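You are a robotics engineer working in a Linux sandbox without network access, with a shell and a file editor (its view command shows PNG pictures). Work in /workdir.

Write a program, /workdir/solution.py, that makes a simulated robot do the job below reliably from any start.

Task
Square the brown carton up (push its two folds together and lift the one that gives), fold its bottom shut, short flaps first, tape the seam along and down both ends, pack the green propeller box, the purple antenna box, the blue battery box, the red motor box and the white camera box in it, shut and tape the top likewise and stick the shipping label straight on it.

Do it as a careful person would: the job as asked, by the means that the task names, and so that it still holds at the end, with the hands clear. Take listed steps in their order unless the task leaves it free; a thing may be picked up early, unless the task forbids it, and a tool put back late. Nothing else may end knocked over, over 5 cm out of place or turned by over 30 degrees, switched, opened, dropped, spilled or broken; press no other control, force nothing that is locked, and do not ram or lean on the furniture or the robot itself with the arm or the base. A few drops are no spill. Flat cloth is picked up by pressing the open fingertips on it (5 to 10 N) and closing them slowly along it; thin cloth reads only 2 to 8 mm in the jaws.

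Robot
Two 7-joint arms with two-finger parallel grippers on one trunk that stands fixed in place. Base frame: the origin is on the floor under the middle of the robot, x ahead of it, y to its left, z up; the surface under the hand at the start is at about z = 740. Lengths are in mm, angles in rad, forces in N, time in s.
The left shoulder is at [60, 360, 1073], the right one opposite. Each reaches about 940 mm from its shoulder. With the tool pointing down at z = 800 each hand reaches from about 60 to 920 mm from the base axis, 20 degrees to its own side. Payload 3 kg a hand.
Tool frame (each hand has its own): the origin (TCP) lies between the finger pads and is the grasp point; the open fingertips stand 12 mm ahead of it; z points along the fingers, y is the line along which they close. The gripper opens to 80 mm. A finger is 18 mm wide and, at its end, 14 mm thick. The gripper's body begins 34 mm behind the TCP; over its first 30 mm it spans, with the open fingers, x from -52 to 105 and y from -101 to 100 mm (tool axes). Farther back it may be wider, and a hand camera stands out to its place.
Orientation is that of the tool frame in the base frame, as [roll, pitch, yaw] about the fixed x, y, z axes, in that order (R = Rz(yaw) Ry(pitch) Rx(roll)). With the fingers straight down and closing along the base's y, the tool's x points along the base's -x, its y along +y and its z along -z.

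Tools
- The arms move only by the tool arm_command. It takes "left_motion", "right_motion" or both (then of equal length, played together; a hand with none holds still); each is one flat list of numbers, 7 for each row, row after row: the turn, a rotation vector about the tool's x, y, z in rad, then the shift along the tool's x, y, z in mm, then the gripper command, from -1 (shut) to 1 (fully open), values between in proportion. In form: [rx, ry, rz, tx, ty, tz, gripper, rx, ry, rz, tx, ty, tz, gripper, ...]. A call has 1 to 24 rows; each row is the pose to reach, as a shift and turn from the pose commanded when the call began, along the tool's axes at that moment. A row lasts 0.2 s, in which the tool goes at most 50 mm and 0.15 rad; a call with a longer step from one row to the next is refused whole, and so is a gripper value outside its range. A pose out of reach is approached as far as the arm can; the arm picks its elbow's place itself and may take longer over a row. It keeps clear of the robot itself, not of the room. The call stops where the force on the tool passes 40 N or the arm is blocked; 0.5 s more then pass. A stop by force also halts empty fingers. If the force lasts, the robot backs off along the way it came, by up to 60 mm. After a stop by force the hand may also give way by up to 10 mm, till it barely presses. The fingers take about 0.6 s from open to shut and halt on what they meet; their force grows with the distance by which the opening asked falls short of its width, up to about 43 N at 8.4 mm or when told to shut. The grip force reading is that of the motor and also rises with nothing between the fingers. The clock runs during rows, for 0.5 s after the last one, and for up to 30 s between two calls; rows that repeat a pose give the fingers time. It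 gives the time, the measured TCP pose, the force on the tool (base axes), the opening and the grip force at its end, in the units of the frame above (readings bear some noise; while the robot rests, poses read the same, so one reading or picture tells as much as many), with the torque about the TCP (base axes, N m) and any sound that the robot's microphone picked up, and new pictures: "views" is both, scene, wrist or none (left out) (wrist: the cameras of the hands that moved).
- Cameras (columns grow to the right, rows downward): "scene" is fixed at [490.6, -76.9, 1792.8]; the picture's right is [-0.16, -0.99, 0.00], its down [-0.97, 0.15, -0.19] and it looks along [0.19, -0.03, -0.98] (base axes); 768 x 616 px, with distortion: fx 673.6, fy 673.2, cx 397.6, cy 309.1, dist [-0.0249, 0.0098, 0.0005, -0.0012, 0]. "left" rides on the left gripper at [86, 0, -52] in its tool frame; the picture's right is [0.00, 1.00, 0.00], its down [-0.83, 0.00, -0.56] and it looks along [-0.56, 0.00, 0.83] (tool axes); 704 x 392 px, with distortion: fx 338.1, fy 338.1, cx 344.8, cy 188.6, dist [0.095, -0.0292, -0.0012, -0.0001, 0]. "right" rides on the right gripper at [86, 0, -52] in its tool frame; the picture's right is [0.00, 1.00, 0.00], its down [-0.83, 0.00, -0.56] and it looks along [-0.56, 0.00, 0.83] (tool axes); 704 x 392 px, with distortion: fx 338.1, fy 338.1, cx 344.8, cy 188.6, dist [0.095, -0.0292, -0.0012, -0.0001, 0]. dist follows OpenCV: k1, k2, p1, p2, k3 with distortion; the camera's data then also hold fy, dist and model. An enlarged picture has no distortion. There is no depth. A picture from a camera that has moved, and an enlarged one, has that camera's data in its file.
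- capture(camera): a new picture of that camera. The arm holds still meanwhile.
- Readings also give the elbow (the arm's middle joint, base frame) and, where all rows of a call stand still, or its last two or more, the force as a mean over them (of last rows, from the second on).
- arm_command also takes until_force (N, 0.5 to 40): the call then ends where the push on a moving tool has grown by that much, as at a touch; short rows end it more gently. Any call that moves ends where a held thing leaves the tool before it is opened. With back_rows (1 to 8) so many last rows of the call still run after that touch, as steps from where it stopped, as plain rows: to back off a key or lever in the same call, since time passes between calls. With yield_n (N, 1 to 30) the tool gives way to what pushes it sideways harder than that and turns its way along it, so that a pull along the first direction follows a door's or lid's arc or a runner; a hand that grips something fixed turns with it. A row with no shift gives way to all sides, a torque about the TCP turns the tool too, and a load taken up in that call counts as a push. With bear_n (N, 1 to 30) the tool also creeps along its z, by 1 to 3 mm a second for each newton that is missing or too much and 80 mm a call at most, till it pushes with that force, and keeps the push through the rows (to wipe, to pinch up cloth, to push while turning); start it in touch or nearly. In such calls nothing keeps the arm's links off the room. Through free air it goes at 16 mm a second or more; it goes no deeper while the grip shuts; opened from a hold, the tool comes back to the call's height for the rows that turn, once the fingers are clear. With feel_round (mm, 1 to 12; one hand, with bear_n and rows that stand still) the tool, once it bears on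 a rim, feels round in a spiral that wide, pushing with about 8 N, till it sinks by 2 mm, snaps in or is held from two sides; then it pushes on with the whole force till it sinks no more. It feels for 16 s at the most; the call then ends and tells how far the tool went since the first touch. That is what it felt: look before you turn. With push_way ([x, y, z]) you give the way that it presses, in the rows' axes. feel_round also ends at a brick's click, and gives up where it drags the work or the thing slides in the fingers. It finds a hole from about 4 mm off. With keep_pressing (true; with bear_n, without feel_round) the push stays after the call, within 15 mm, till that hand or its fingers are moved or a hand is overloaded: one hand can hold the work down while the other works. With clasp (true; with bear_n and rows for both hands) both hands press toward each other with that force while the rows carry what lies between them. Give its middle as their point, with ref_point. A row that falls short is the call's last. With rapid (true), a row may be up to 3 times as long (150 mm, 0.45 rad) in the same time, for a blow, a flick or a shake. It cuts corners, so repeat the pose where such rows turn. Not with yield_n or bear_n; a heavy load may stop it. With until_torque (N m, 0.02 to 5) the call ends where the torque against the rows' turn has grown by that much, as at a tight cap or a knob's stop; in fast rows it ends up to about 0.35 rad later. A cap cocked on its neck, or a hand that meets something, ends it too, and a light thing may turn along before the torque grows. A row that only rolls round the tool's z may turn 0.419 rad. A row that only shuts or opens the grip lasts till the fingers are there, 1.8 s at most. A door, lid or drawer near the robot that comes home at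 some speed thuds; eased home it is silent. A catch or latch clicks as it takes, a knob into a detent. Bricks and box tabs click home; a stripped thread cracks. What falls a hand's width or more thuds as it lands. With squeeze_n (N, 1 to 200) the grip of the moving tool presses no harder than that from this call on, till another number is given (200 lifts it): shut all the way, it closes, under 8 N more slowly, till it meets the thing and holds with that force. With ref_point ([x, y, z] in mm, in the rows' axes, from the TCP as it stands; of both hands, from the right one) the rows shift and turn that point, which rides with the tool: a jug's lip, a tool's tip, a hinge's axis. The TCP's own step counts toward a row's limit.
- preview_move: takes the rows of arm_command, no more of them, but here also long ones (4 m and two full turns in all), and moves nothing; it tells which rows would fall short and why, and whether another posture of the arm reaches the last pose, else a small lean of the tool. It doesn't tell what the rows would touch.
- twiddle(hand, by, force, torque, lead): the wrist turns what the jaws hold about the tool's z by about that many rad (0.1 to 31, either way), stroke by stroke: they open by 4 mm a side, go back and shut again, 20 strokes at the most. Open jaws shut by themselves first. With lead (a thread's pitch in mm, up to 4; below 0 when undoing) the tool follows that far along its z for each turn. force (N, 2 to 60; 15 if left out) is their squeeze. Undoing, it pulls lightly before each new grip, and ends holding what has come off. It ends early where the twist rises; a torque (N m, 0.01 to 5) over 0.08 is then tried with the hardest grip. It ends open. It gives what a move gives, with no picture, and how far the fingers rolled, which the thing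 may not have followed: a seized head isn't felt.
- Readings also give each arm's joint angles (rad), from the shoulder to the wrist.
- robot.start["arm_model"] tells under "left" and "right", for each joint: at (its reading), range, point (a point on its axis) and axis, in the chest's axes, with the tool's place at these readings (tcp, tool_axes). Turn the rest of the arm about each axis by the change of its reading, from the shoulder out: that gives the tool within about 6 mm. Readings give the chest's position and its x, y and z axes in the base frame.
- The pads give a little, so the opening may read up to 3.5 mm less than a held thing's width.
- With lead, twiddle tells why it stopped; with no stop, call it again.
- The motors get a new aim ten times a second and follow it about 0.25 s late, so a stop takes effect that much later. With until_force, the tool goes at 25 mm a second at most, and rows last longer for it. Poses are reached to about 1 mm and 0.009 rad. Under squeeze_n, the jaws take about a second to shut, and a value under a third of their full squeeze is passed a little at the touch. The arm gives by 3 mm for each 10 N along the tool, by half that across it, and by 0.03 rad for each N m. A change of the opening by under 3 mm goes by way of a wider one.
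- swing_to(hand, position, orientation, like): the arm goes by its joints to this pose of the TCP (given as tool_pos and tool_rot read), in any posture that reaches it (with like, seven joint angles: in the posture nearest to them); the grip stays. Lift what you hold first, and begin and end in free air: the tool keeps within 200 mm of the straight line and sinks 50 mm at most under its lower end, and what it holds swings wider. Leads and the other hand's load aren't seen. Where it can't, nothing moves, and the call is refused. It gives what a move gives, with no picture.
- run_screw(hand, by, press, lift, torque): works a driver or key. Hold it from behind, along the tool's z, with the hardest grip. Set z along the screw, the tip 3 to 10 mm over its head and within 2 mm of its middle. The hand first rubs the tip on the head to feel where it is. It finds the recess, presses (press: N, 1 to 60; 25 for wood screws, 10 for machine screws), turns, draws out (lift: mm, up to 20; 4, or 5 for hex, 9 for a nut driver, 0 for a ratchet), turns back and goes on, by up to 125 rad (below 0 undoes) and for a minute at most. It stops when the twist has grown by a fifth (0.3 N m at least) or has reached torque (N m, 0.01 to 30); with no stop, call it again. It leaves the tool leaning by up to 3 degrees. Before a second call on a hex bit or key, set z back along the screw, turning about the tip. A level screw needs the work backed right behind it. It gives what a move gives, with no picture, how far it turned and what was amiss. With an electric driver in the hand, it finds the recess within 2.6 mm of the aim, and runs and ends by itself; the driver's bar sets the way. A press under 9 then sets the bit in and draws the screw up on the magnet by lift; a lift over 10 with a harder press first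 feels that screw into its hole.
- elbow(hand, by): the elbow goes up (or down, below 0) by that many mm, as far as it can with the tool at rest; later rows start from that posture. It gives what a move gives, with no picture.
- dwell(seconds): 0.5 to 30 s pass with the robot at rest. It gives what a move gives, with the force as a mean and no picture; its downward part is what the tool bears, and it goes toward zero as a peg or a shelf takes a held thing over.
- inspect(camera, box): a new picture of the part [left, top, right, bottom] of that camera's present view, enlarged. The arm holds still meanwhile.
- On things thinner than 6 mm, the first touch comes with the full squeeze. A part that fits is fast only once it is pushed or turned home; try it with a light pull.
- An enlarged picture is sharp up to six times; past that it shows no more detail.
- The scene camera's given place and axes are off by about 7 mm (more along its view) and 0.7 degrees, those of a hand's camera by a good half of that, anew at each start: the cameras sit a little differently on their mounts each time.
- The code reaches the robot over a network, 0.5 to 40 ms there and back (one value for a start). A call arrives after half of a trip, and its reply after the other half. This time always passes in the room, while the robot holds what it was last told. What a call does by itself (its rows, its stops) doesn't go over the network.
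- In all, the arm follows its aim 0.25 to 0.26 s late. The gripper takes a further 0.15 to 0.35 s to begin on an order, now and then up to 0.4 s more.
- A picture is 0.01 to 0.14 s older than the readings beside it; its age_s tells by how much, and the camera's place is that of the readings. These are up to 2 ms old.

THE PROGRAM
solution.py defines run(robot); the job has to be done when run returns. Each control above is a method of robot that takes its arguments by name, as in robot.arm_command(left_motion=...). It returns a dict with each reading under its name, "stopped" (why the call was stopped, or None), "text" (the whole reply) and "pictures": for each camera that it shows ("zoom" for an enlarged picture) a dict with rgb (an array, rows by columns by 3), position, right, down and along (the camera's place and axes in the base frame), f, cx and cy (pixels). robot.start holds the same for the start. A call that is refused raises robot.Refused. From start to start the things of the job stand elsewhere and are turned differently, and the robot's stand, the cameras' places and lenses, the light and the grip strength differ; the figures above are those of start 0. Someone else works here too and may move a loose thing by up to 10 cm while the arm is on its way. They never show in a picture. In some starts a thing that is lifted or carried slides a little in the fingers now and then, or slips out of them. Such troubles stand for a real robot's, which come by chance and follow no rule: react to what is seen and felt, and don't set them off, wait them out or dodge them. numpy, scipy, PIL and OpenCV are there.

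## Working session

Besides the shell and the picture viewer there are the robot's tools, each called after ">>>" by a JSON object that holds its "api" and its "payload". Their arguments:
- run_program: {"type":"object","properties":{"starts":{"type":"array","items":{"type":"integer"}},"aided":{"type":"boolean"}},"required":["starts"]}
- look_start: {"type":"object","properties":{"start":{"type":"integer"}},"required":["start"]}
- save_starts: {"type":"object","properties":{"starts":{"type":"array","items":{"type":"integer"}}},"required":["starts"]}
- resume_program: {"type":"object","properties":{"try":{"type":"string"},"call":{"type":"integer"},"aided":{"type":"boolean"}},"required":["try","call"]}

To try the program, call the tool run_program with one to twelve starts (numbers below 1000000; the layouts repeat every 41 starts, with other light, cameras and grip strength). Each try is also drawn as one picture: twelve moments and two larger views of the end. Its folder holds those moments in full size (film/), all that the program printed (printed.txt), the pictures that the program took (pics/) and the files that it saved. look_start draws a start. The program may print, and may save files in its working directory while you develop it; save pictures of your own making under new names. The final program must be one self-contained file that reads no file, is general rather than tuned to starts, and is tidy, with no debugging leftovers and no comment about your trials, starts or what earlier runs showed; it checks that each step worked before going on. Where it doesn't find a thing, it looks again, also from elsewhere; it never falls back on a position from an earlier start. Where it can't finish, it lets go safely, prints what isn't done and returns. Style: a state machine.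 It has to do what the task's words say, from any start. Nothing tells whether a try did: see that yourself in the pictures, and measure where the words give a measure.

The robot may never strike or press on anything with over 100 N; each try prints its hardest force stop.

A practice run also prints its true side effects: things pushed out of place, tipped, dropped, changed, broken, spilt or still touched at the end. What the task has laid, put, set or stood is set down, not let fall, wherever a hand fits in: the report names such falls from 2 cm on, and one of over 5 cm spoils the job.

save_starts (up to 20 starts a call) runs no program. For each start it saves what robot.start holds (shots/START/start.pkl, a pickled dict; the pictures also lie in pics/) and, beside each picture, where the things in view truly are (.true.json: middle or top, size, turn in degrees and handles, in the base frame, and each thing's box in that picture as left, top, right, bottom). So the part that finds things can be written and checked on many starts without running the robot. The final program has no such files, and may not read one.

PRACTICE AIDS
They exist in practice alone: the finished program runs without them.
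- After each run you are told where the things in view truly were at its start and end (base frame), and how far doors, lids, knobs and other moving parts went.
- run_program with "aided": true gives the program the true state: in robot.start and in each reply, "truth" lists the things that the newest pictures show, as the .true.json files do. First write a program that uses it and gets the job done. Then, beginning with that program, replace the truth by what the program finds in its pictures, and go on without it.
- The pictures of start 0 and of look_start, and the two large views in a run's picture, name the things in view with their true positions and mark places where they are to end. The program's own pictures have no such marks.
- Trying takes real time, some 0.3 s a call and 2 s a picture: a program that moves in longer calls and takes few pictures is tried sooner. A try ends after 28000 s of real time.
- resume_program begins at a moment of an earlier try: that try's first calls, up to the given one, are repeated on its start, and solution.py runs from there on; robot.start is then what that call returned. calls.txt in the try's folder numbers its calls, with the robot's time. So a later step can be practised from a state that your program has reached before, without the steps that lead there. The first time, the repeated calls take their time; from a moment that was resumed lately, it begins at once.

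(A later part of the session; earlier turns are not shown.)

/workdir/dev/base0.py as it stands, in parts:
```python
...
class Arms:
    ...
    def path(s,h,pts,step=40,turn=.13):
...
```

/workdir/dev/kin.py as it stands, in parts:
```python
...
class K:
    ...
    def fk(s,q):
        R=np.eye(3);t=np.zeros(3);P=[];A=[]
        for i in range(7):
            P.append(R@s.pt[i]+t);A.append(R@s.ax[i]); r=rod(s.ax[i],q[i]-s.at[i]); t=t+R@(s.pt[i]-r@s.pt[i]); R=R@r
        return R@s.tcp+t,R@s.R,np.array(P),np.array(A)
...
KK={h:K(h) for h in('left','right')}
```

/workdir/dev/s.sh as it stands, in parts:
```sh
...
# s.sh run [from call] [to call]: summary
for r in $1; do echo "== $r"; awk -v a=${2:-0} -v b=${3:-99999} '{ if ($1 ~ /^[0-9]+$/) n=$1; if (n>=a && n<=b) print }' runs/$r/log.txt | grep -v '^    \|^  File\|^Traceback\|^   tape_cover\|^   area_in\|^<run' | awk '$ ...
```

```bash
cd /workdir; for r in runs/069_start*; do echo "== $r $(grep PLAN $r/log.txt | cut -c1-60)"; grep -B1 'TROUBLE.*OutOfReach' $r/log.txt | grep -v 'TROUBLE\|^--' | sed -E 's/ F\[[^]]*\]//g; s/, /,/g; s/\(the readings.*//' | cut -c1-330 | head -3; done
```

```text
== runs/069_start15    PLAN edge 288.0 spot [526.0, -170.0, 30.0] sq [480.0, -21
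164 t315  fold_longs:1897>travel:1526>travel:1243 | L [423.1,-131.7,1112.0] o79.9 q[0.04,0.29,1.0,1.74,-0.25,1.25,1.57] | (r) TEXT left hand OOR: row 15 (row 15: the arm would meet the other arm; short by 20.0 mm and 0.052 rad)
186 t364  fold_longs:1897>travel:1526>travel:1243 | L [428.1,-114.9,1113.4] o80.1 q[0.01,0.23,0.99,1.78,-0.21,1.24,1.48] | (r) TEXT left hand OOR: row 15 (row 15: the arm would meet the other arm; short by 36.0 mm and 0.087 rad)
451 t876  fold_longs:1897>travel:1526>travel:1243 | L [420.9,-114.9,1051.5] o80.1 q[0.01,0.28,0.98,1.91,-0.26,1.09,1.55] | (r) TEXT left hand OOR: row 14 (row 14: the arm would meet the other arm; short by 8.0 mm and 0.017 rad)
== runs/069_start2    PLAN edge 240.0 spot [514.0, -140.0, 30.0] sq [480.0, -18
209 t392  fold_longs:1871>locate_carton:1563>pictures_from:1529>travel:1526>travel:1238>rise:1213 | L [447.2,-180.3,1029.4] o80.2 q[0.67,0.41,0.33,1.64,-0.14,1.12,1.58] TEXT left hand OOR: row 1 (row 1: the arm would meet the other arm; short by 41.0 mm and 0.0 rad)
217 t399  fold_longs:1871>locate_carton:1563>pictures_from:1529>travel:1526>travel:1238>rise:1213 | L [447.6,-179.5,1059.4] o80.2 q[0.67,0.39,0.33,1.6,-0.13,1.18,1.57] TEXT left hand OOR: row 1 (row 1: the arm would meet the other arm; short by 25.0 mm and 0.0 rad)
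== runs/069_start20    PLAN edge 388.0 spot [550.0, -170.0, 25.0] sq [500.0, -21
420 t812  fold_longs:1897>travel:1526>travel:1243 | L [453.6,-118.4,1046.2] o80.0 q[0.13,0.33,0.83,1.82,-0.28,1.1,1.44] | (r) TEXT left hand OOR: row 15 (row 15: the arm would meet the other arm; short by 29.0 mm and 0.07 rad) // hardest press of base,trunk or arm so far: 46 N
== runs/069_start28    PLAN edge 284.0 spot [538.0, -110.0, 30.0] sq [480.0, -15
190 t359  tape:1960 | L [466.9,-149.6,950.4] o79.7 q[0.23,0.58,0.77,1.77,-0.46,0.99,1.68] | (r) TEXT left hand OOR: row 1 (row 1: the arm would meet the other arm; short by 10.0 mm and 0.0 rad)
481 t905  fold_longs:1897>travel:1526>travel:1243 | L [428.7,-64.5,1047.9] o79.8 q[-0.1,0.12,0.98,2.05,-0.13,1.03,1.43] | (r) TEXT left hand OOR: row 15 (row 15: the arm would meet the other arm; short by 36.0 mm and 0.105 rad)
532 t997  tape:1960 | L [463.0,-161.8,866.5] o80.0 q[0.62,0.62,0.33,1.77,-0.27,0.79,1.66] | (r) TEXT left hand OOR: row 1 (row 1: the arm would meet the other arm; short by 19.0 mm and 0.0 rad)
== runs/069_start33    PLAN edge 240.0 spot [526.0, -200.0, 25.0] sq [480.0, -24
340 t651  pack:2035>reach_for:1604>travel:1526>travel:1243 | L [335.2,201.4,999.2] o52.2 q[-0.29,-1.71,1.27,3.03,1.38,1.26,-3.33] TEXT left hand OOR: row 17 (row 17: joint 2,4 at its end (1 is at the shoulder); short by 43.0 mm and 0.0 rad)
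355 t684  pack:2035>reach_for:1604>travel:1526>travel:1243 | L [332.5,200.0,1009.5] o51.8 q[1.36,-1.2,-0.79,3.03,-1.28,1.17,-1.7] TEXT left hand OOR: row 16 (row 16: the arm would meet the robot's body; short by 10.0 mm and 0.0 rad)
370 t717  pack:2035>reach_for:1604>travel:1526>travel:1243 | L [333.8,198.8,1008.2] o51.9 q[1.34,-1.17,-0.78,3.03,-1.27,1.14,-1.68] TEXT left hand OOR: row 16 (row 16: the arm would meet the robot's body; short by 9.0 mm and 0.0 rad)
== runs/069_start36    PLAN edge 240.0 spot [514.0, -230.0, 30.0] sq [480.0, -27
149 t289  fold_longs:1897>travel:1526>travel:1243 | L [416.6,-172.9,1112.5] o79.8 q[0.21,0.39,0.92,1.6,-0.32,1.3,1.62] | (r) TEXT left hand OOR: row 15 (row 15: the arm would meet the other arm; short by 38.0 mm and 0.087 rad)
237 t467  flip:2001>carry:1682>both:1666 | L [469.0,-149.5,853.4] o60.3 q[1.31,0.58,-0.44,2.1,2.86,0.73,0.4] | R [560.6,-311.5,846.3] o60.3 q[0.14,0.75,-0.39,1.79,0.95,1.78,0.35] TEXT left hand OOR: row 12 (row 12: joint 5 at its end (1 is at the shoulder); short by 9.0 mm and 0.0 rad)
252 t498  spread:2011>both:1188 | L [445.2,-115.1,832.7] o39.7 q[0.5,0.66,0.36,2.33,-0.03,-0.58,-3.45] | R [581.1,-348.1,829.5] o39.9 q[0.14,0.62,-0.34,1.9,0.77,1.36,0.4] TEXT left hand OOR: row 14 (row 14: joint 6 at its end (1 is at the shoulder); short by 4.0 mm and 0.0 rad)
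== runs/069_start39    PLAN edge 292.0 spot [562.0, -155.0, 25.0] sq [500.0, -18
409 t791  fold_longs:1897>travel:1526>travel:1243 | L [453.8,-113.9,1049.7] o79.8 q[0.1,0.33,0.87,1.83,-0.28,1.11,1.48] | (r) TEXT left hand OOR: row 15 (row 15: the arm would meet the other arm; short by 37.0 mm and 0.087 rad)
458 t881  tape:1960 | L [487.5,-209.6,866.3] o79.9 q[0.66,0.77,0.34,1.51,-0.3,0.91,1.56] | (r) TEXT left hand OOR: row 1 (row 1: the arm would meet the other arm; short by 19.0 mm and 0.0 rad)
486 t941  fold_longs:1897>travel:1526>travel:1243 | L [456.6,-122.2,1042.2] o80.1 q[0.15,0.36,0.83,1.79,-0.3,1.12,1.48] | (r) TEXT left hand OOR: row 15 (row 15: the arm would meet the other arm; short by 26.0 mm and 0.052 rad)
== runs/069_start7    PLAN edge 336.0 spot [526.0, -140.0, 30.0] sq [480.0, -18
221 t427  spread:2011>both:1188 | L [456.7,-23.4,875.5] o39.5 q[-0.28,0.74,1.1,2.54,0.44,-0.58,2.08] | R [594.6,-257.3,877.0] o40.2 q[0.33,0.55,-0.38,1.9,0.84,1.39,0.53] TEXT left hand OOR: row 1 (row 1: joint 6,7 at its end (1 is at the shoulder); short by 9.0 mm and 0.017 rad)
234 t455  spread:2011>both:1188 | L [456.2,-23.7,876.4] o40.0 q[-0.28,0.74,1.1,2.54,0.44,-0.58,2.08] | R [596.9,-258.5,878.9] o39.6 q[0.29,0.54,-0.34,1.89,0.82,1.38,0.54] TEXT left hand OOR: row 1 (row 1: joint 6,7 at its end (1 is at the shoulder); short by 9.0 mm and 0.017 rad)
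247 t485  spread:2011>both:1188 | L [455.8,-24.0,878.9] o39.9 q[-0.29,0.75,1.11,2.54,0.44,-0.59,2.07] | R [595.3,-258.0,877.4] o39.9 q[0.25,0.53,-0.29,1.9,0.8,1.35,0.55] TEXT left hand OOR: row 1 (row 1: joint 6,7 at its end (1 is at the shoulder); short by 9.0 mm and 0.017 rad)
```

```bash
cd /workdir; cat dev/kin.py dev/q.sh; bash dev/q.sh 069_start15 150 165 | cut -c1-230; bash dev/q.sh 069_start28 176 190 | cut -c1-230
```

```text
import numpy as np,pickle
exec(open('/workdir/dev/base0.py').read())
M=pickle.load(open('/workdir/shots/0/start.pkl','rb'))['arm_model']
def rod(a,t):
    K=np.array([[0,-a[2],a[1]],[a[2],0,-a[0]],[-a[1],a[0],0]]); return np.eye(3)+np.sin(t)*K+(1-np.cos(t))*K@K
class K:
    def __init__(s,h):
        m=M[h]; s.at=np.array(m['at']); s.rng=np.array(m['range']); s.pt=np.array(m['point'])+[0,0,1073]; s.ax=np.array([unit(a) for a in m['axis']]); s.tcp=np.array(m['tcp'])+[0,0,1073]; s.R=np.array(m['tool_axes']).T
        s.mid=s.rng.mean(1); s.half=np.diff(s.rng)[:,0]/2
    def fk(s,q):
        R=np.eye(3);t=np.zeros(3);P=[];A=[]
        for i in range(7):
            P.append(R@s.pt[i]+t);A.append(R@s.ax[i]); r=rod(s.ax[i],q[i]-s.at[i]); t=t+R@(s.pt[i]-r@s.pt[i]); R=R@r
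        return R@s.tcp+t,R@s.R,np.array(P),np.array(A)
    def ik(s,p,R,q,n=40,null=.05):
        q=np.array(q,float)
        for k in range(n):
            t,Q,P,A=s.fk(q); e=np.r_[(p-t)/300,Rot.from_matrix(R@Q.T).as_rotvec()]
            J=np.vstack([np.cross(A,t-P).T/300,A.T]); Ji=J.T@np.linalg.inv(J@J.T+1e-3*np.eye(6))
            u=(q-s.mid)/s.half; g=-null*(u**7*3+u*.1)
            d=Ji@e+(np.eye(7)-Ji@J)@g*(k<n-3); d*=min(1,.3/np.abs(d).max())
            q=np.clip(q+d,s.rng[:,0],s.rng[:,1])
        t,Q,P,A=s.fk(q); return q,np.linalg.norm(p-t)+100*np.linalg.norm(Rot.from_matrix(R@Q.T).as_rotvec())
    def margin(s,q): return np.minimum(q-s.rng[:,0],s.rng[:,1]-q).min()
    def plan(s,poses,tries=25,top=3,seed=0):
        rg=np.random.default_rng(seed); res=[]
        for k in range(tries):
            q=s.at if k==0 else s.mid+s.half*rg.uniform(-.7,.7,7)
            q,e=s.ik(*poses[0][:2],q,60)
            if e>1: continue
            Qs=[q]
            for w in poses[1:]:
                q,e=s.ik(*w[:2],q,10,.03)
                if e>3: break
                Qs.append(q)
            else:
                el=min(s.fk(q)[2][3][2] for q in Qs)
                if el>950: res.append((min(s.margin(q) for q in Qs),el,min(s.fk(q)[2][4][2] for q in Qs),Qs))
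        res.sort(key=lambda r:-r[0]); out=[]
        for r in res:
            if all(np.abs(r[3][0]-o[3][0]).max()>.6 for o in out): out.append(r)
        for r in out[:top]: print('  margin %.2f elbowz %d wristz %d'%r[:3],r[3][0],'->',r[3][len(r[3])//2],'->',r[3][-1])
        if not out: print('  none')
        return out
KK={h:K(h) for h in('left','right')}
#!/bin/bash
# q.sh run from to : positions and joints
awk -v a=$2 -v b=$3 '$1 ~ /^[0-9]+$/ && $1>=a && $1<=b && $3!="capture"' runs/$1/log.txt | sed -E 's/, /,/g; s/ F\[[^]]*\] o[0-9.]+//g; s/(\[[-0-9]+)\.[0-9],([-0-9]+)\.[0-9],([-0-9]+)\.[0-9]\] q/\1,\2,\3] /g; s/ t[0-9]+ +([a-z_]+)[^ ]*/ \1/' | cut -c1-160
152 fold_longs | L [518,1,1114] [0.12,-0.17,0.5,2.34,1.9,0.52,0.73] | R [662,-269,1114] [0.25,0.61,-0.55,1.3,1.04,2.09,0.6]
153 fold_longs | L [517,2,1052] [0.14,-0.05,0.52,2.34,2.21,0.44,0.74] | R [676,-260,1052] [0.21,0.75,-0.5,1.26,1.12,2.09,0.79]
154 fold_longs | L [528,-14,966] [0.15,0.2,0.5,2.27,2.43,0.49,0.39] | R [665,-243,966] [0.28,0.8,-0.53,1.4,1.13,1.97,0.66]
155 fold_longs | L [538,-31,966] [0.12,0.26,0.55,2.2,2.46,0.43,0.35] | R [656,-223,966] [0.32,0.77,-0.52,1.45,1.12,1.93,0.66]
156 fold_longs | L [575,-92,932] [0.25,0.5,0.48,1.93,2.54,0.36,0.22] | R [621,-166,932] [0.43,0.71,-0.48,1.64,1.14,1.79,0.62]
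157 fold_longs | L [516,2,1051] [0.08,-0.05,0.58,2.34,2.22,0.43,0.74] | (r F[-0.0,-1.0,6.0])
158 fold_longs | L [516,2,1110] [0.1,-0.17,0.56,2.33,2.01,0.4,1.02] | (r F[-1.0,0.0,6.0])
159 fold_longs | L [528,82,1083] [-0.04,-0.05,0.29,2.33,1.46,1.18,0.92] | (r F[-1.0,-1.0,6.0])
161 fold_longs | L [528,82,1110] [-0.04,-0.09,0.28,2.32,1.44,1.19,0.99] | (r F[-0.0,-2.0,5.0])
162 fold_longs | L [426,-140,1109] [0.43,0.23,0.55,1.71,-0.06,1.24,1.54] | (r F[0.0,-1.0,6.0]) TEXT left hand OOR: row 15 (row 15: the arm would meet the other 
163 swing_to fold_longs:1897>travel:1526>travel:1241>swing:1266 | L [499,480,1160] [-0.25,-0.33,-0.02,2.19,-0.0,1.28,-1.31] | (r F[1.0,-1.0,6.0])
164 fold_longs | L [423,-131,1112] [0.04,0.29,1.0,1.74,-0.25,1.25,1.57] | (r F[1.0,-1.0,8.0]) TEXT left hand OOR: row 15 (row 15: the arm would meet the other a
165 let_go | R [632,-184,950] [0.41,0.72,-0.52,1.58,1.13,1.85,0.64]
176 tape | (l F[-2.0,-2.0,12.0]) | R [632,-58,1051] [0.19,0.52,-0.01,1.64,1.18,1.6,0.71]
177 tape | (l F[-1.0,-0.0,13.0]) | R [631,-58,1051] [0.19,0.51,-0.01,1.65,1.18,1.6,0.71]
178 tape | (l F[-1.0,-1.0,12.0]) | R [630,-59,1071] [0.18,0.48,-0.01,1.64,1.18,1.61,0.74] TEXT heard: rip
179 tape | (l F[-2.0,-0.0,13.0]) | R [629,-59,1072] [0.18,0.48,-0.01,1.65,1.18,1.61,0.74] TEXT heard: rip
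180 tape | (l F[-2.0,-1.0,12.0]) | R [628,-60,1090] [0.18,0.45,-0.0,1.64,1.18,1.63,0.77] TEXT heard: rip
181 tape | (l F[-1.0,1.0,12.0]) | R [626,-61,1090] [0.18,0.45,-0.0,1.65,1.18,1.62,0.77]
182 tape | (l F[-2.0,-1.0,13.0]) | R [623,-62,1090] [0.18,0.44,-0.0,1.67,1.18,1.62,0.76]
183 tape | (l F[-2.0,-1.0,12.0]) | R [621,-63,1090] [0.18,0.43,-0.01,1.68,1.18,1.62,0.75]
184 tape | (l F[1.0,-1.0,11.0]) | R [651,-47,1121] [0.18,0.55,0.0,1.42,1.15,1.72,1.08]
185 tape | R [652,-46,1113] [0.18,0.56,0.0,1.42,1.15,1.72,1.08] TEXT heard: rip STOP stopped in row 5 (right hand): the force on the tool changed by as much as 
186 tape | R [650,-48,1113] [0.18,0.55,0.0,1.44,1.16,1.71,1.07]
187 tape | R [624,-60,1113] [0.18,0.46,-0.0,1.58,1.15,1.7,1.02] TEXT heard: rip
188 tape | R [600,-75,1113] [0.17,0.38,-0.01,1.7,1.13,1.7,0.99] TEXT heard: rip
189 tape | R [582,-84,1113] [0.16,0.32,-0.01,1.78,1.13,1.69,0.96] TEXT right hand OOR: row 4 (row 4: the arm would meet the other arm; short by 9.0 mm and 0.0 r
190 tape | L [466,-149,950] [0.23,0.58,0.77,1.77,-0.46,0.99,1.68] | (r F[1.0,-1.0,5.0]) TEXT left hand OOR: row 1 (row 1: the arm would meet the other arm; shor
```

```bash
cd /workdir; export OMP_NUM_THREADS=1; cat > /tmp/d.py <<'E'
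import sys; sys.path.insert(0,'/workdir/dev')
exec(open('/workdir/dev/kin.py').read())
np.set_printoptions(precision=0,suppress=True,linewidth=200)
def seg(a,b,n=20): return a+(b-a)*np.linspace(0,1,n)[:,None]
def show(ql,qr):
    tl,Rl,Pl,_=KK['left'].fk(ql); tr,Rr,Pr,_=KK['right'].fk(qr)
    print('L',Pl[[1,3,4,6]].tolist().__repr__()[:0],Pl[[1,3,4,6]].round().tolist(),tl); print('R',Pr[[1,3,4,6]].round().tolist(),tr)
    L={'up':seg(Pl[1],Pl[3]),'fore':seg(Pl[3],Pl[4]),'w':seg(Pl[4],Pl[6]),'hand':seg(Pl[6],tl)}; R={'up':seg(Pr[1],Pr[3]),'fore':seg(Pr[3],Pr[4]),'w':seg(Pr[4],Pr[6]),'hand':seg(Pr[6],tr)}
    print(sorted((round(np.linalg.norm(a[:,None]-b[None],axis=2).min()),k,m) for k,a in L.items() for m,b in R.items())[:4])
show([0.04,0.29,1.0,1.74,-0.25,1.25,1.57],[0.43,0.71,-0.48,1.64,1.14,1.79,0.62])
show([0.23,0.58,0.77,1.77,-0.46,0.99,1.68],[0.16,0.32,-0.01,1.78,1.13,1.69,0.96])
print(KK['left'].rng.tolist()); print(KK['left'].pt.round().tolist(),KK['left'].at.tolist())
E
python /tmp/d.py; ls runs/069_start15/pics | head -3; ls runs/069_start28/film
```

```text
L  [[60.0, 360.0, 1073.0], [190.0, 285.0, 1363.0], [385.0, -53.0, 1318.0], [424.0, -132.0, 1212.0]] [ 424. -132. 1112.]
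R [[60.0, -360.0, 1073.0], [313.0, -286.0, 1265.0], [659.0, -325.0, 1083.0], [668.0, -241.0, 972.0]] [ 620. -164.  930.]
[(165, 'hand', 'fore'), (165, 'w', 'fore'), (197, 'hand', 'up'), (197, 'w', 'up')]
L  [[60.0, 360.0, 1073.0], [264.0, 253.0, 1305.0], [434.0, -67.0, 1154.0], [466.0, -149.0, 1047.0]] [ 465. -149.  947.]
R [[60.0, -360.0, 1073.0], [236.0, -333.0, 1347.0], [605.0, -277.0, 1224.0], [628.0, -167.0, 1143.0]] [ 583.  -83. 1113.]
[(136, 'w', 'hand'), (149, 'hand', 'hand'), (156, 'fore', 'hand'), (187, 'w', 'w')]
[[-2.86234, 2.86234], [-1.72788, 1.72788], [-2.86234, 2.86234], [0.10472, 3.03687], [-2.86234, 2.86234], [-0.57596, 3.12414], [-3.64774, 2.07694]]
[[60.0, 360.0, 1073.0], [60.0, 360.0, 1073.0], [15.0, 369.0, 1386.0], [93.0, 346.0, 1398.0], [435.0, 248.0, 1231.0], [435.0, 248.0, 1231.0], [520.0, 224.0, 1124.0]] [0.20001, -0.14608, 0.08622, 2.36649, 0.01588, 0.92066, 0.27611]
000_left.json
000_left.png
000_right.json
00_0s.png
01_52s.png
02_79s.png
03_116s.png
04_162s.png
05_245s.png
06_312s.png
07_436s.png
08_601s.png
09_788s.png
10_875s.png
11_997s.png
```

View /workdir/runs/069_start28/film.png

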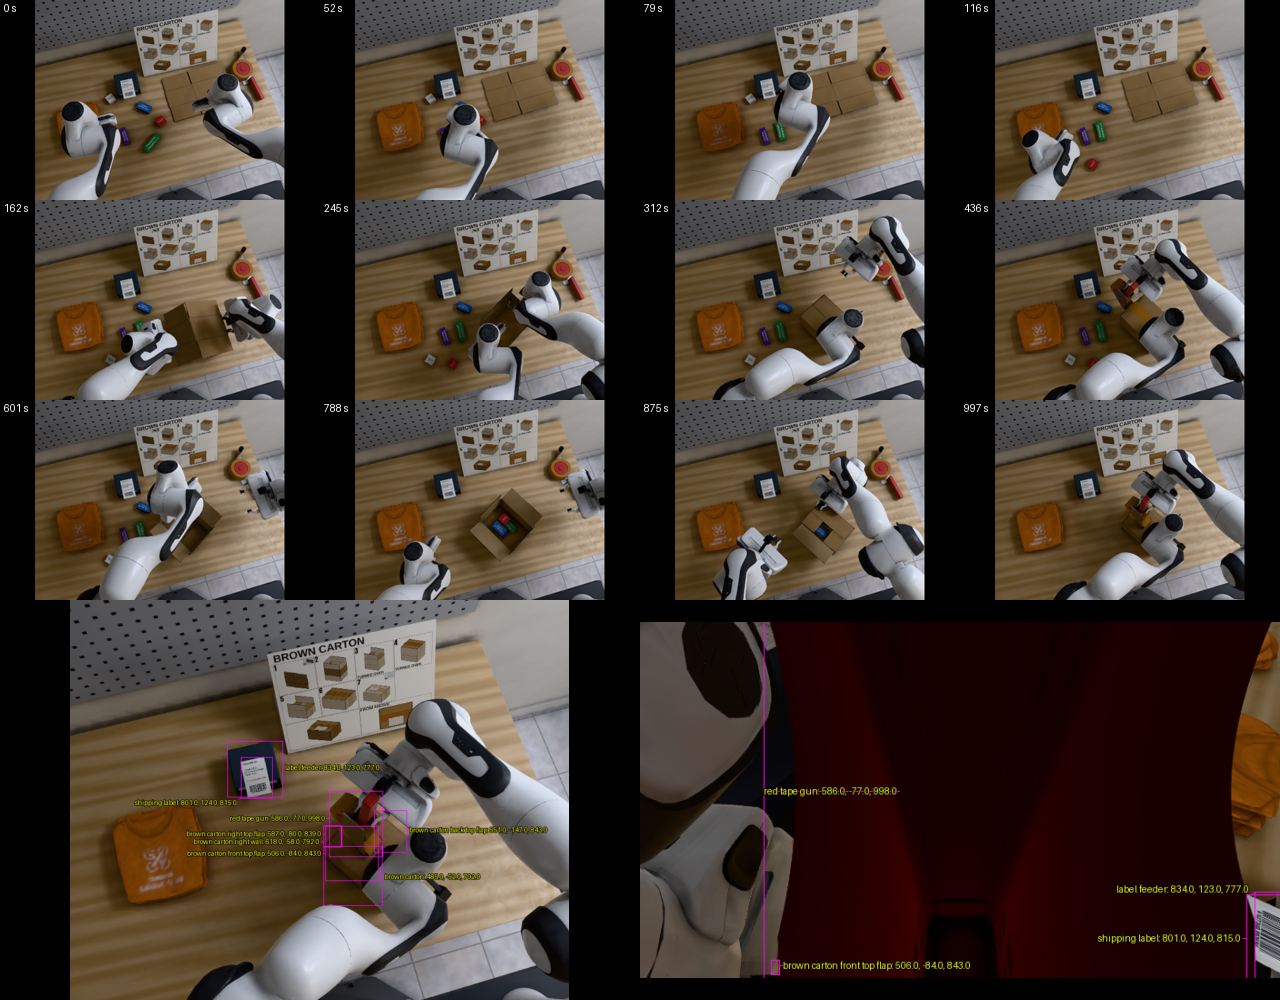

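```bash
cd /workdir; wc -l src/*; cat src/10_geometry* src/20_shapes*
```

```text
   139 src/10_geometry.py
   118 src/20_shapes.py
   522 src/30_vision.py
   312 src/40_paths.py
   182 src/50_arms.py
   190 src/60_planning.py
   651 src/70_job.py
  2114 total
"""Erect a flat carton, tape its bottom, pack five boxes, tape its top and label it.

Lengths are in mm, angles in degrees and forces in N, in the robot's base frame.
The file has five parts: geometry, shapes of the things, vision, arms, and the job's state machine.
"""
import functools
import itertools
import math
from collections import Counter, namedtuple

import cv2
import numpy as np
from scipy.spatial.transform import Rotation

# ---------------------------------------------------------------- geometry

X, Y, Z = np.eye(3)
TABLE = 740.0
HANDS = ('left', 'right')
SIDE = {'left': 1, 'right': -1}


def unit(v):
    v = np.asarray(v, float)
    return v / np.linalg.norm(v, axis=-1, keepdims=True)


def rot(axis, degrees):
    """The matrix of a turn about a unit axis."""
    x, y, z = axis
    c, s = math.cos(math.radians(degrees)), math.sin(math.radians(degrees))
    k = 1 - c
    return np.array([[c + x * x * k, x * y * k - z * s, x * z * k + y * s],
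                     [x * y * k + z * s, c + y * y * k, y * z * k - x * s],
                     [x * z * k - y * s, y * z * k + x * s, c + z * z * k]])


def wrap(angle, period=360):
    return (angle + period / 2) % period - period / 2


def at_height(point, z):
    return np.array([point[0], point[1], z], float)


class Place(namedtuple('Place', 'x y yaw')):
    """A place and heading on the table. Calling it maps local x, y and the height z to the base frame."""

    @property
    def axes(self):
        cos, sin = math.cos(math.radians(self.yaw)), math.sin(math.radians(self.yaw))
        return np.array([[cos, -sin, 0], [sin, cos, 0], [0, 0, 1]])

    @property
    def xy(self):
        return np.array([self.x, self.y])

    def __call__(self, x=0.0, y=0.0, z=0.0):
        return self.all(np.array([x, y, z], float))

    def all(self, points):
        return points @ self.axes.T + [self.x, self.y, 0]

    def local(self, point):
        return (np.asarray(point) - self()) @ self.axes

    def moved(self, x=0.0, y=0.0, turn=0.0):
        return Place(*self(x, y)[:2], self.yaw + turn)

    def toward(self, other, share):
        return Place(*(np.array(self) + (np.array(other) - self) * share))

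    def gap(self, other):
        return float(np.linalg.norm(self.xy - other.xy))


class Block:
    """A cuboid, given by its centre, half sizes and axes."""

    def __init__(self, centre, half, axes=np.eye(3), colour=None):
        self.centre, self.half = np.asarray(centre, float), np.asarray(half, float)
        self.axes, self.colour = axes, colour

    @classmethod
    def spanning(cls, xs, ys, zs, colour=None):
        ends = np.sort(np.array([xs, ys, zs], float))
        return cls(ends.mean(1), (ends[:, 1] - ends[:, 0]) / 2, colour=colour)

    def carried(self, origin, axes):
        return Block(origin + axes @ self.centre, self.half, axes @ self.axes, self.colour)

    def grown(self, by):
        return Block(self.centre, np.maximum(self.half + by, 0.1), self.axes, self.colour)

    def corners(self):
        return self.centre + (CORNERS * self.half) @ self.axes.T

    def edges(self):
        return self.corners()[EDGES]

    def distance(self, points):
        """Signed distance of points from the surface."""
        out = np.abs((points - self.centre) @ self.axes) - self.half
        return np.linalg.norm(np.maximum(out, 0), axis=-1) + np.minimum(out.max(-1), 0)

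    def blocks_sight(self, eye, points, reach=1.0):
        """Whether the lines from the eye to the points pass through, within that share of their length."""
        start, way = (eye - self.centre) @ self.axes, (points - eye) @ self.axes
        way = np.where(np.abs(way) < 1e-9, 1e-9, way)
        a, b = (-self.half - start) / way, (self.half - start) / way
        enter, leave = np.minimum(a, b).max(-1), np.maximum(a, b).min(-1)
        return (enter < leave) & (enter < reach) & (leave > 0)


CORNERS = np.array(list(itertools.product((-1, 1), repeat=3)))
EDGES = np.array([(i, i | bit) for i in range(8) for bit in (1, 2, 4) if not i & bit])


def sample_lines(lines, spacing):
    """Points along line segments, as (segment number, share of its length)."""
    counts = np.round(np.linalg.norm(lines[:, 1] - lines[:, 0], axis=1) / spacing).astype(int)
    which = np.repeat(np.arange(len(lines)), counts)
    share = (np.arange(len(which)) - np.repeat(np.cumsum(counts) - counts, counts) + 0.5) / counts[which]
    return which, share


def points_on(lines, which, share):
    return lines[which, 0] + (lines[which, 1] - lines[which, 0]) * share[:, None]


def outline(corners):
    corners = np.asarray(corners, float)
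    return list(zip(corners, np.roll(corners, -1, 0)))


def circle(x, y, z, radius, count=20):
    turn = np.linspace(0, 2 * np.pi, count, endpoint=False)
    return np.column_stack([x + radius * np.cos(turn), y + radius * np.sin(turn), np.full(count, z)])


# ---------------------------------------------------------------- shapes of the things

CARD = 3.6                      # thickness of the card
HALF_LONG, HALF_SHORT = 106.8, 76.8     # from the carton's middle to the middle of a wall
FLAP = 75.0
LONG_HINGE, SHORT_HINGE = 50.5, 46.9    # from half the walls' height to the flaps' hinges
SHUT = (90, 90, 90, 90)         # the angles of flaps that lie flat
MIDDLE = {'inverted': TABLE + 126.2, 'upright': TABLE + 52.2}    # half the walls' height
BOXES = {'green': (104, 36, 24), 'purple': (88, 28, 26), 'blue': (72, 38, 32),
         'red': (44, 44, 34), 'white': (40, 40, 32)}
LABEL_HEIGHT = TABLE + 75
GUN_HEIGHT = TABLE + 29


class Shape:
    """What a thing looks like about its place: solid blocks, further edges and spots of known colour."""

    def __init__(self, blocks=(), lines=(), spots=(), hull=None, spacing=8):
        self.blocks, self.spots, self.spacing = list(blocks), list(spots), spacing
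        self.lines = np.concatenate([b.edges() for b in blocks] + [np.reshape(lines, (-1, 2, 3))])
        self.hull = self.blocks if hull is None else hull


def box_shape(colour, size):
    length, width, height = size
    return Shape([Block([0, 0, TABLE + height / 2], [length / 2, width / 2, height / 2], colour=colour)], spacing=4)


def flat_shape():
    """The folded carton: the short panel lies on top at +y, the long one at -y."""
    low, high = TABLE + 7.5, TABLE + 12
    lines = [([-125.5, -180, high], [125.5, -180, high]), ([-122, 180, low], [122, 180, low])]
    for s in (-1, 1):
        lines += [([s * 125.5, -180, high], [s * 125.5, 28, high]), ([s * 122, 32, high - 2], [s * 122, 180, low])]
        lines += [([s * 52, y, high - 1], [s * 122, y, high - 1]) for y in (28, 28, 32, 32)]
    inside = [(x, y, high) for x in (-105, 0, 105) for y in (-160, -60, 80, 160)]
    return Shape(lines=lines, spots=[('brown', np.array(inside, float))],
                 hull=[Block.spanning((-126, 126), (-183, 183), (TABLE, high + 1))])


def carton_shape(attitude, flaps=(0, 0, 0, 0), skew=0.0):
    """The opened carton, its long walls along x when it stands and along y when it lies.

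    The upper flaps at -x, +x, -y and +y, the first four blocks, are bent inward by the given angles.
    """
    lean = rot(Z, -skew)
    sides = [(X * s * HALF_LONG, lean @ rot(Z, 90 - 90 * s), 73, SHORT_HINGE) for s in (-1, 1)]
    sides += [(lean @ Y * s * HALF_SHORT, rot(Z, 90 * s), 105, LONG_HINGE) for s in (-1, 1)]
    below = 0 if attitude == 'upright' else FLAP
    blocks = []
    for (centre, axes, half, hinge), angle in zip(sides, flaps):
        bent = rot(Y, -angle)
        blocks.append(Block(Z * hinge + bent @ Z * FLAP / 2, (CARD / 2, half, FLAP / 2), bent).carried(centre, axes))
    for centre, axes, half, hinge in sides:
        blocks.append(Block(centre - Z * below / 2, (CARD / 2, half + 2, hinge + below / 2), axes))
    if attitude == 'lying':
        middle = TABLE + CARD / 2 + HALF_SHORT * np.cos(np.radians(skew))
        return Shape([b.carried(Z * middle, np.column_stack([Y, Z, X])) for b in blocks], spacing=10)
    return Shape([b.carried(Z * MIDDLE[attitude], np.eye(3)) for b in blocks], spacing=10)


def gun_shape():
    """The tape gun on its side, nose along +x."""
    top = TABLE + 54
    handle = Block.spanning((-152, -25), (-28.6, -6.6), (GUN_HEIGHT - 13, GUN_HEIGHT + 13), 'red')
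    lines = outline(circle(36, 8, top, 54)) + outline(circle(36, 8, top, 37)) + outline(circle(142, -51, top, 12, 10))
    spots = [('red', circle(36, 8, top, 27, 12)), ('orange', circle(36, 8, top, 46, 12))]
    hull = [handle, Block.spanning((-50, 154), (-64, -15), (TABLE, top + 4)),
            Block.spanning((-18, 90), (-15, 62), (TABLE, top + 4))]
    return Shape([handle], lines, spots, hull, spacing=6)


def feeder_shape():
    """The label on its feeder, the free end at -x."""
    body = Block.spanning((-18, 88), (-58, 58), (TABLE, LABEL_HEIGHT - 1.5))
    label = Block.spanning((-50, 50), (-31, 31), (LABEL_HEIGHT - 0.2, LABEL_HEIGHT), 'white')
    beside = [(x, y, LABEL_HEIGHT) for x, y in ((0, 45), (0, -45), (40, 45), (40, -45), (70, 35), (70, 0), (70, -35))]
    return Shape([body, label], spots=[('dark', np.array(beside))], spacing=6,
                 hull=[Block.spanning((-27, 91), (-60, 60), (TABLE, LABEL_HEIGHT)), label])


def label_shape(z):
    return Shape([Block([0, 0, z], [50, 31, .1], colour='white')], spacing=5)


def board_shape():
    """The instruction board, its foot along y at x = 0."""
    axes = rot(Y, 28)
    face = Block(Z * TABLE + axes @ [1, 0, 148], (1, 210, 148), axes, 'white')
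    return Shape([face], spacing=12, hull=[face.grown(2), Block.spanning((100, 193), (-210, 210), (TABLE, TABLE + 200))])


def shirts_shape():
    pile = Block.spanning((-122, 122), (-108, 108), (TABLE, TABLE + 62), 'orange')
    return Shape([pile], spacing=15, hull=[pile.grown(6)])


def pads_shape(opening):
    """Edges of the dark finger pads, in the tool's frame."""
    lines = []
    for s in (-1, 1):
        face, back = s * (opening / 2 + 2), s * (opening / 2 + 9.2)
        lines += [([9.2, back, 9.3], [9.2, back, -4.3]), ([9.2, back - s * .3, -4.3], [-9.2, back - s * .3, -4.3]),
                  ([9.2, face, 10], [9.2, back - s, 10]), ([-9.2, face, -4.3], [-9.2, back, -4.3])]
    return np.array(lines, float)


def finger_blocks(opening):
    """The fingers, a little enlarged, in the tool's frame."""
    blocks = []
    for s in (-1, 1):
        face = opening / 2
        blocks += [Block.spanning((-11, 11), (s * (face - 2), s * (face + 16)), (-8, 13)),
                   Block.spanning((-12, 12), (s * (face + 4), s * (face + 22)), (-14, -2)),
                   Block.spanning((-12, 12), (s * (face + 6), s * (face + 29)), (-36, -9))]
    return blocks
```

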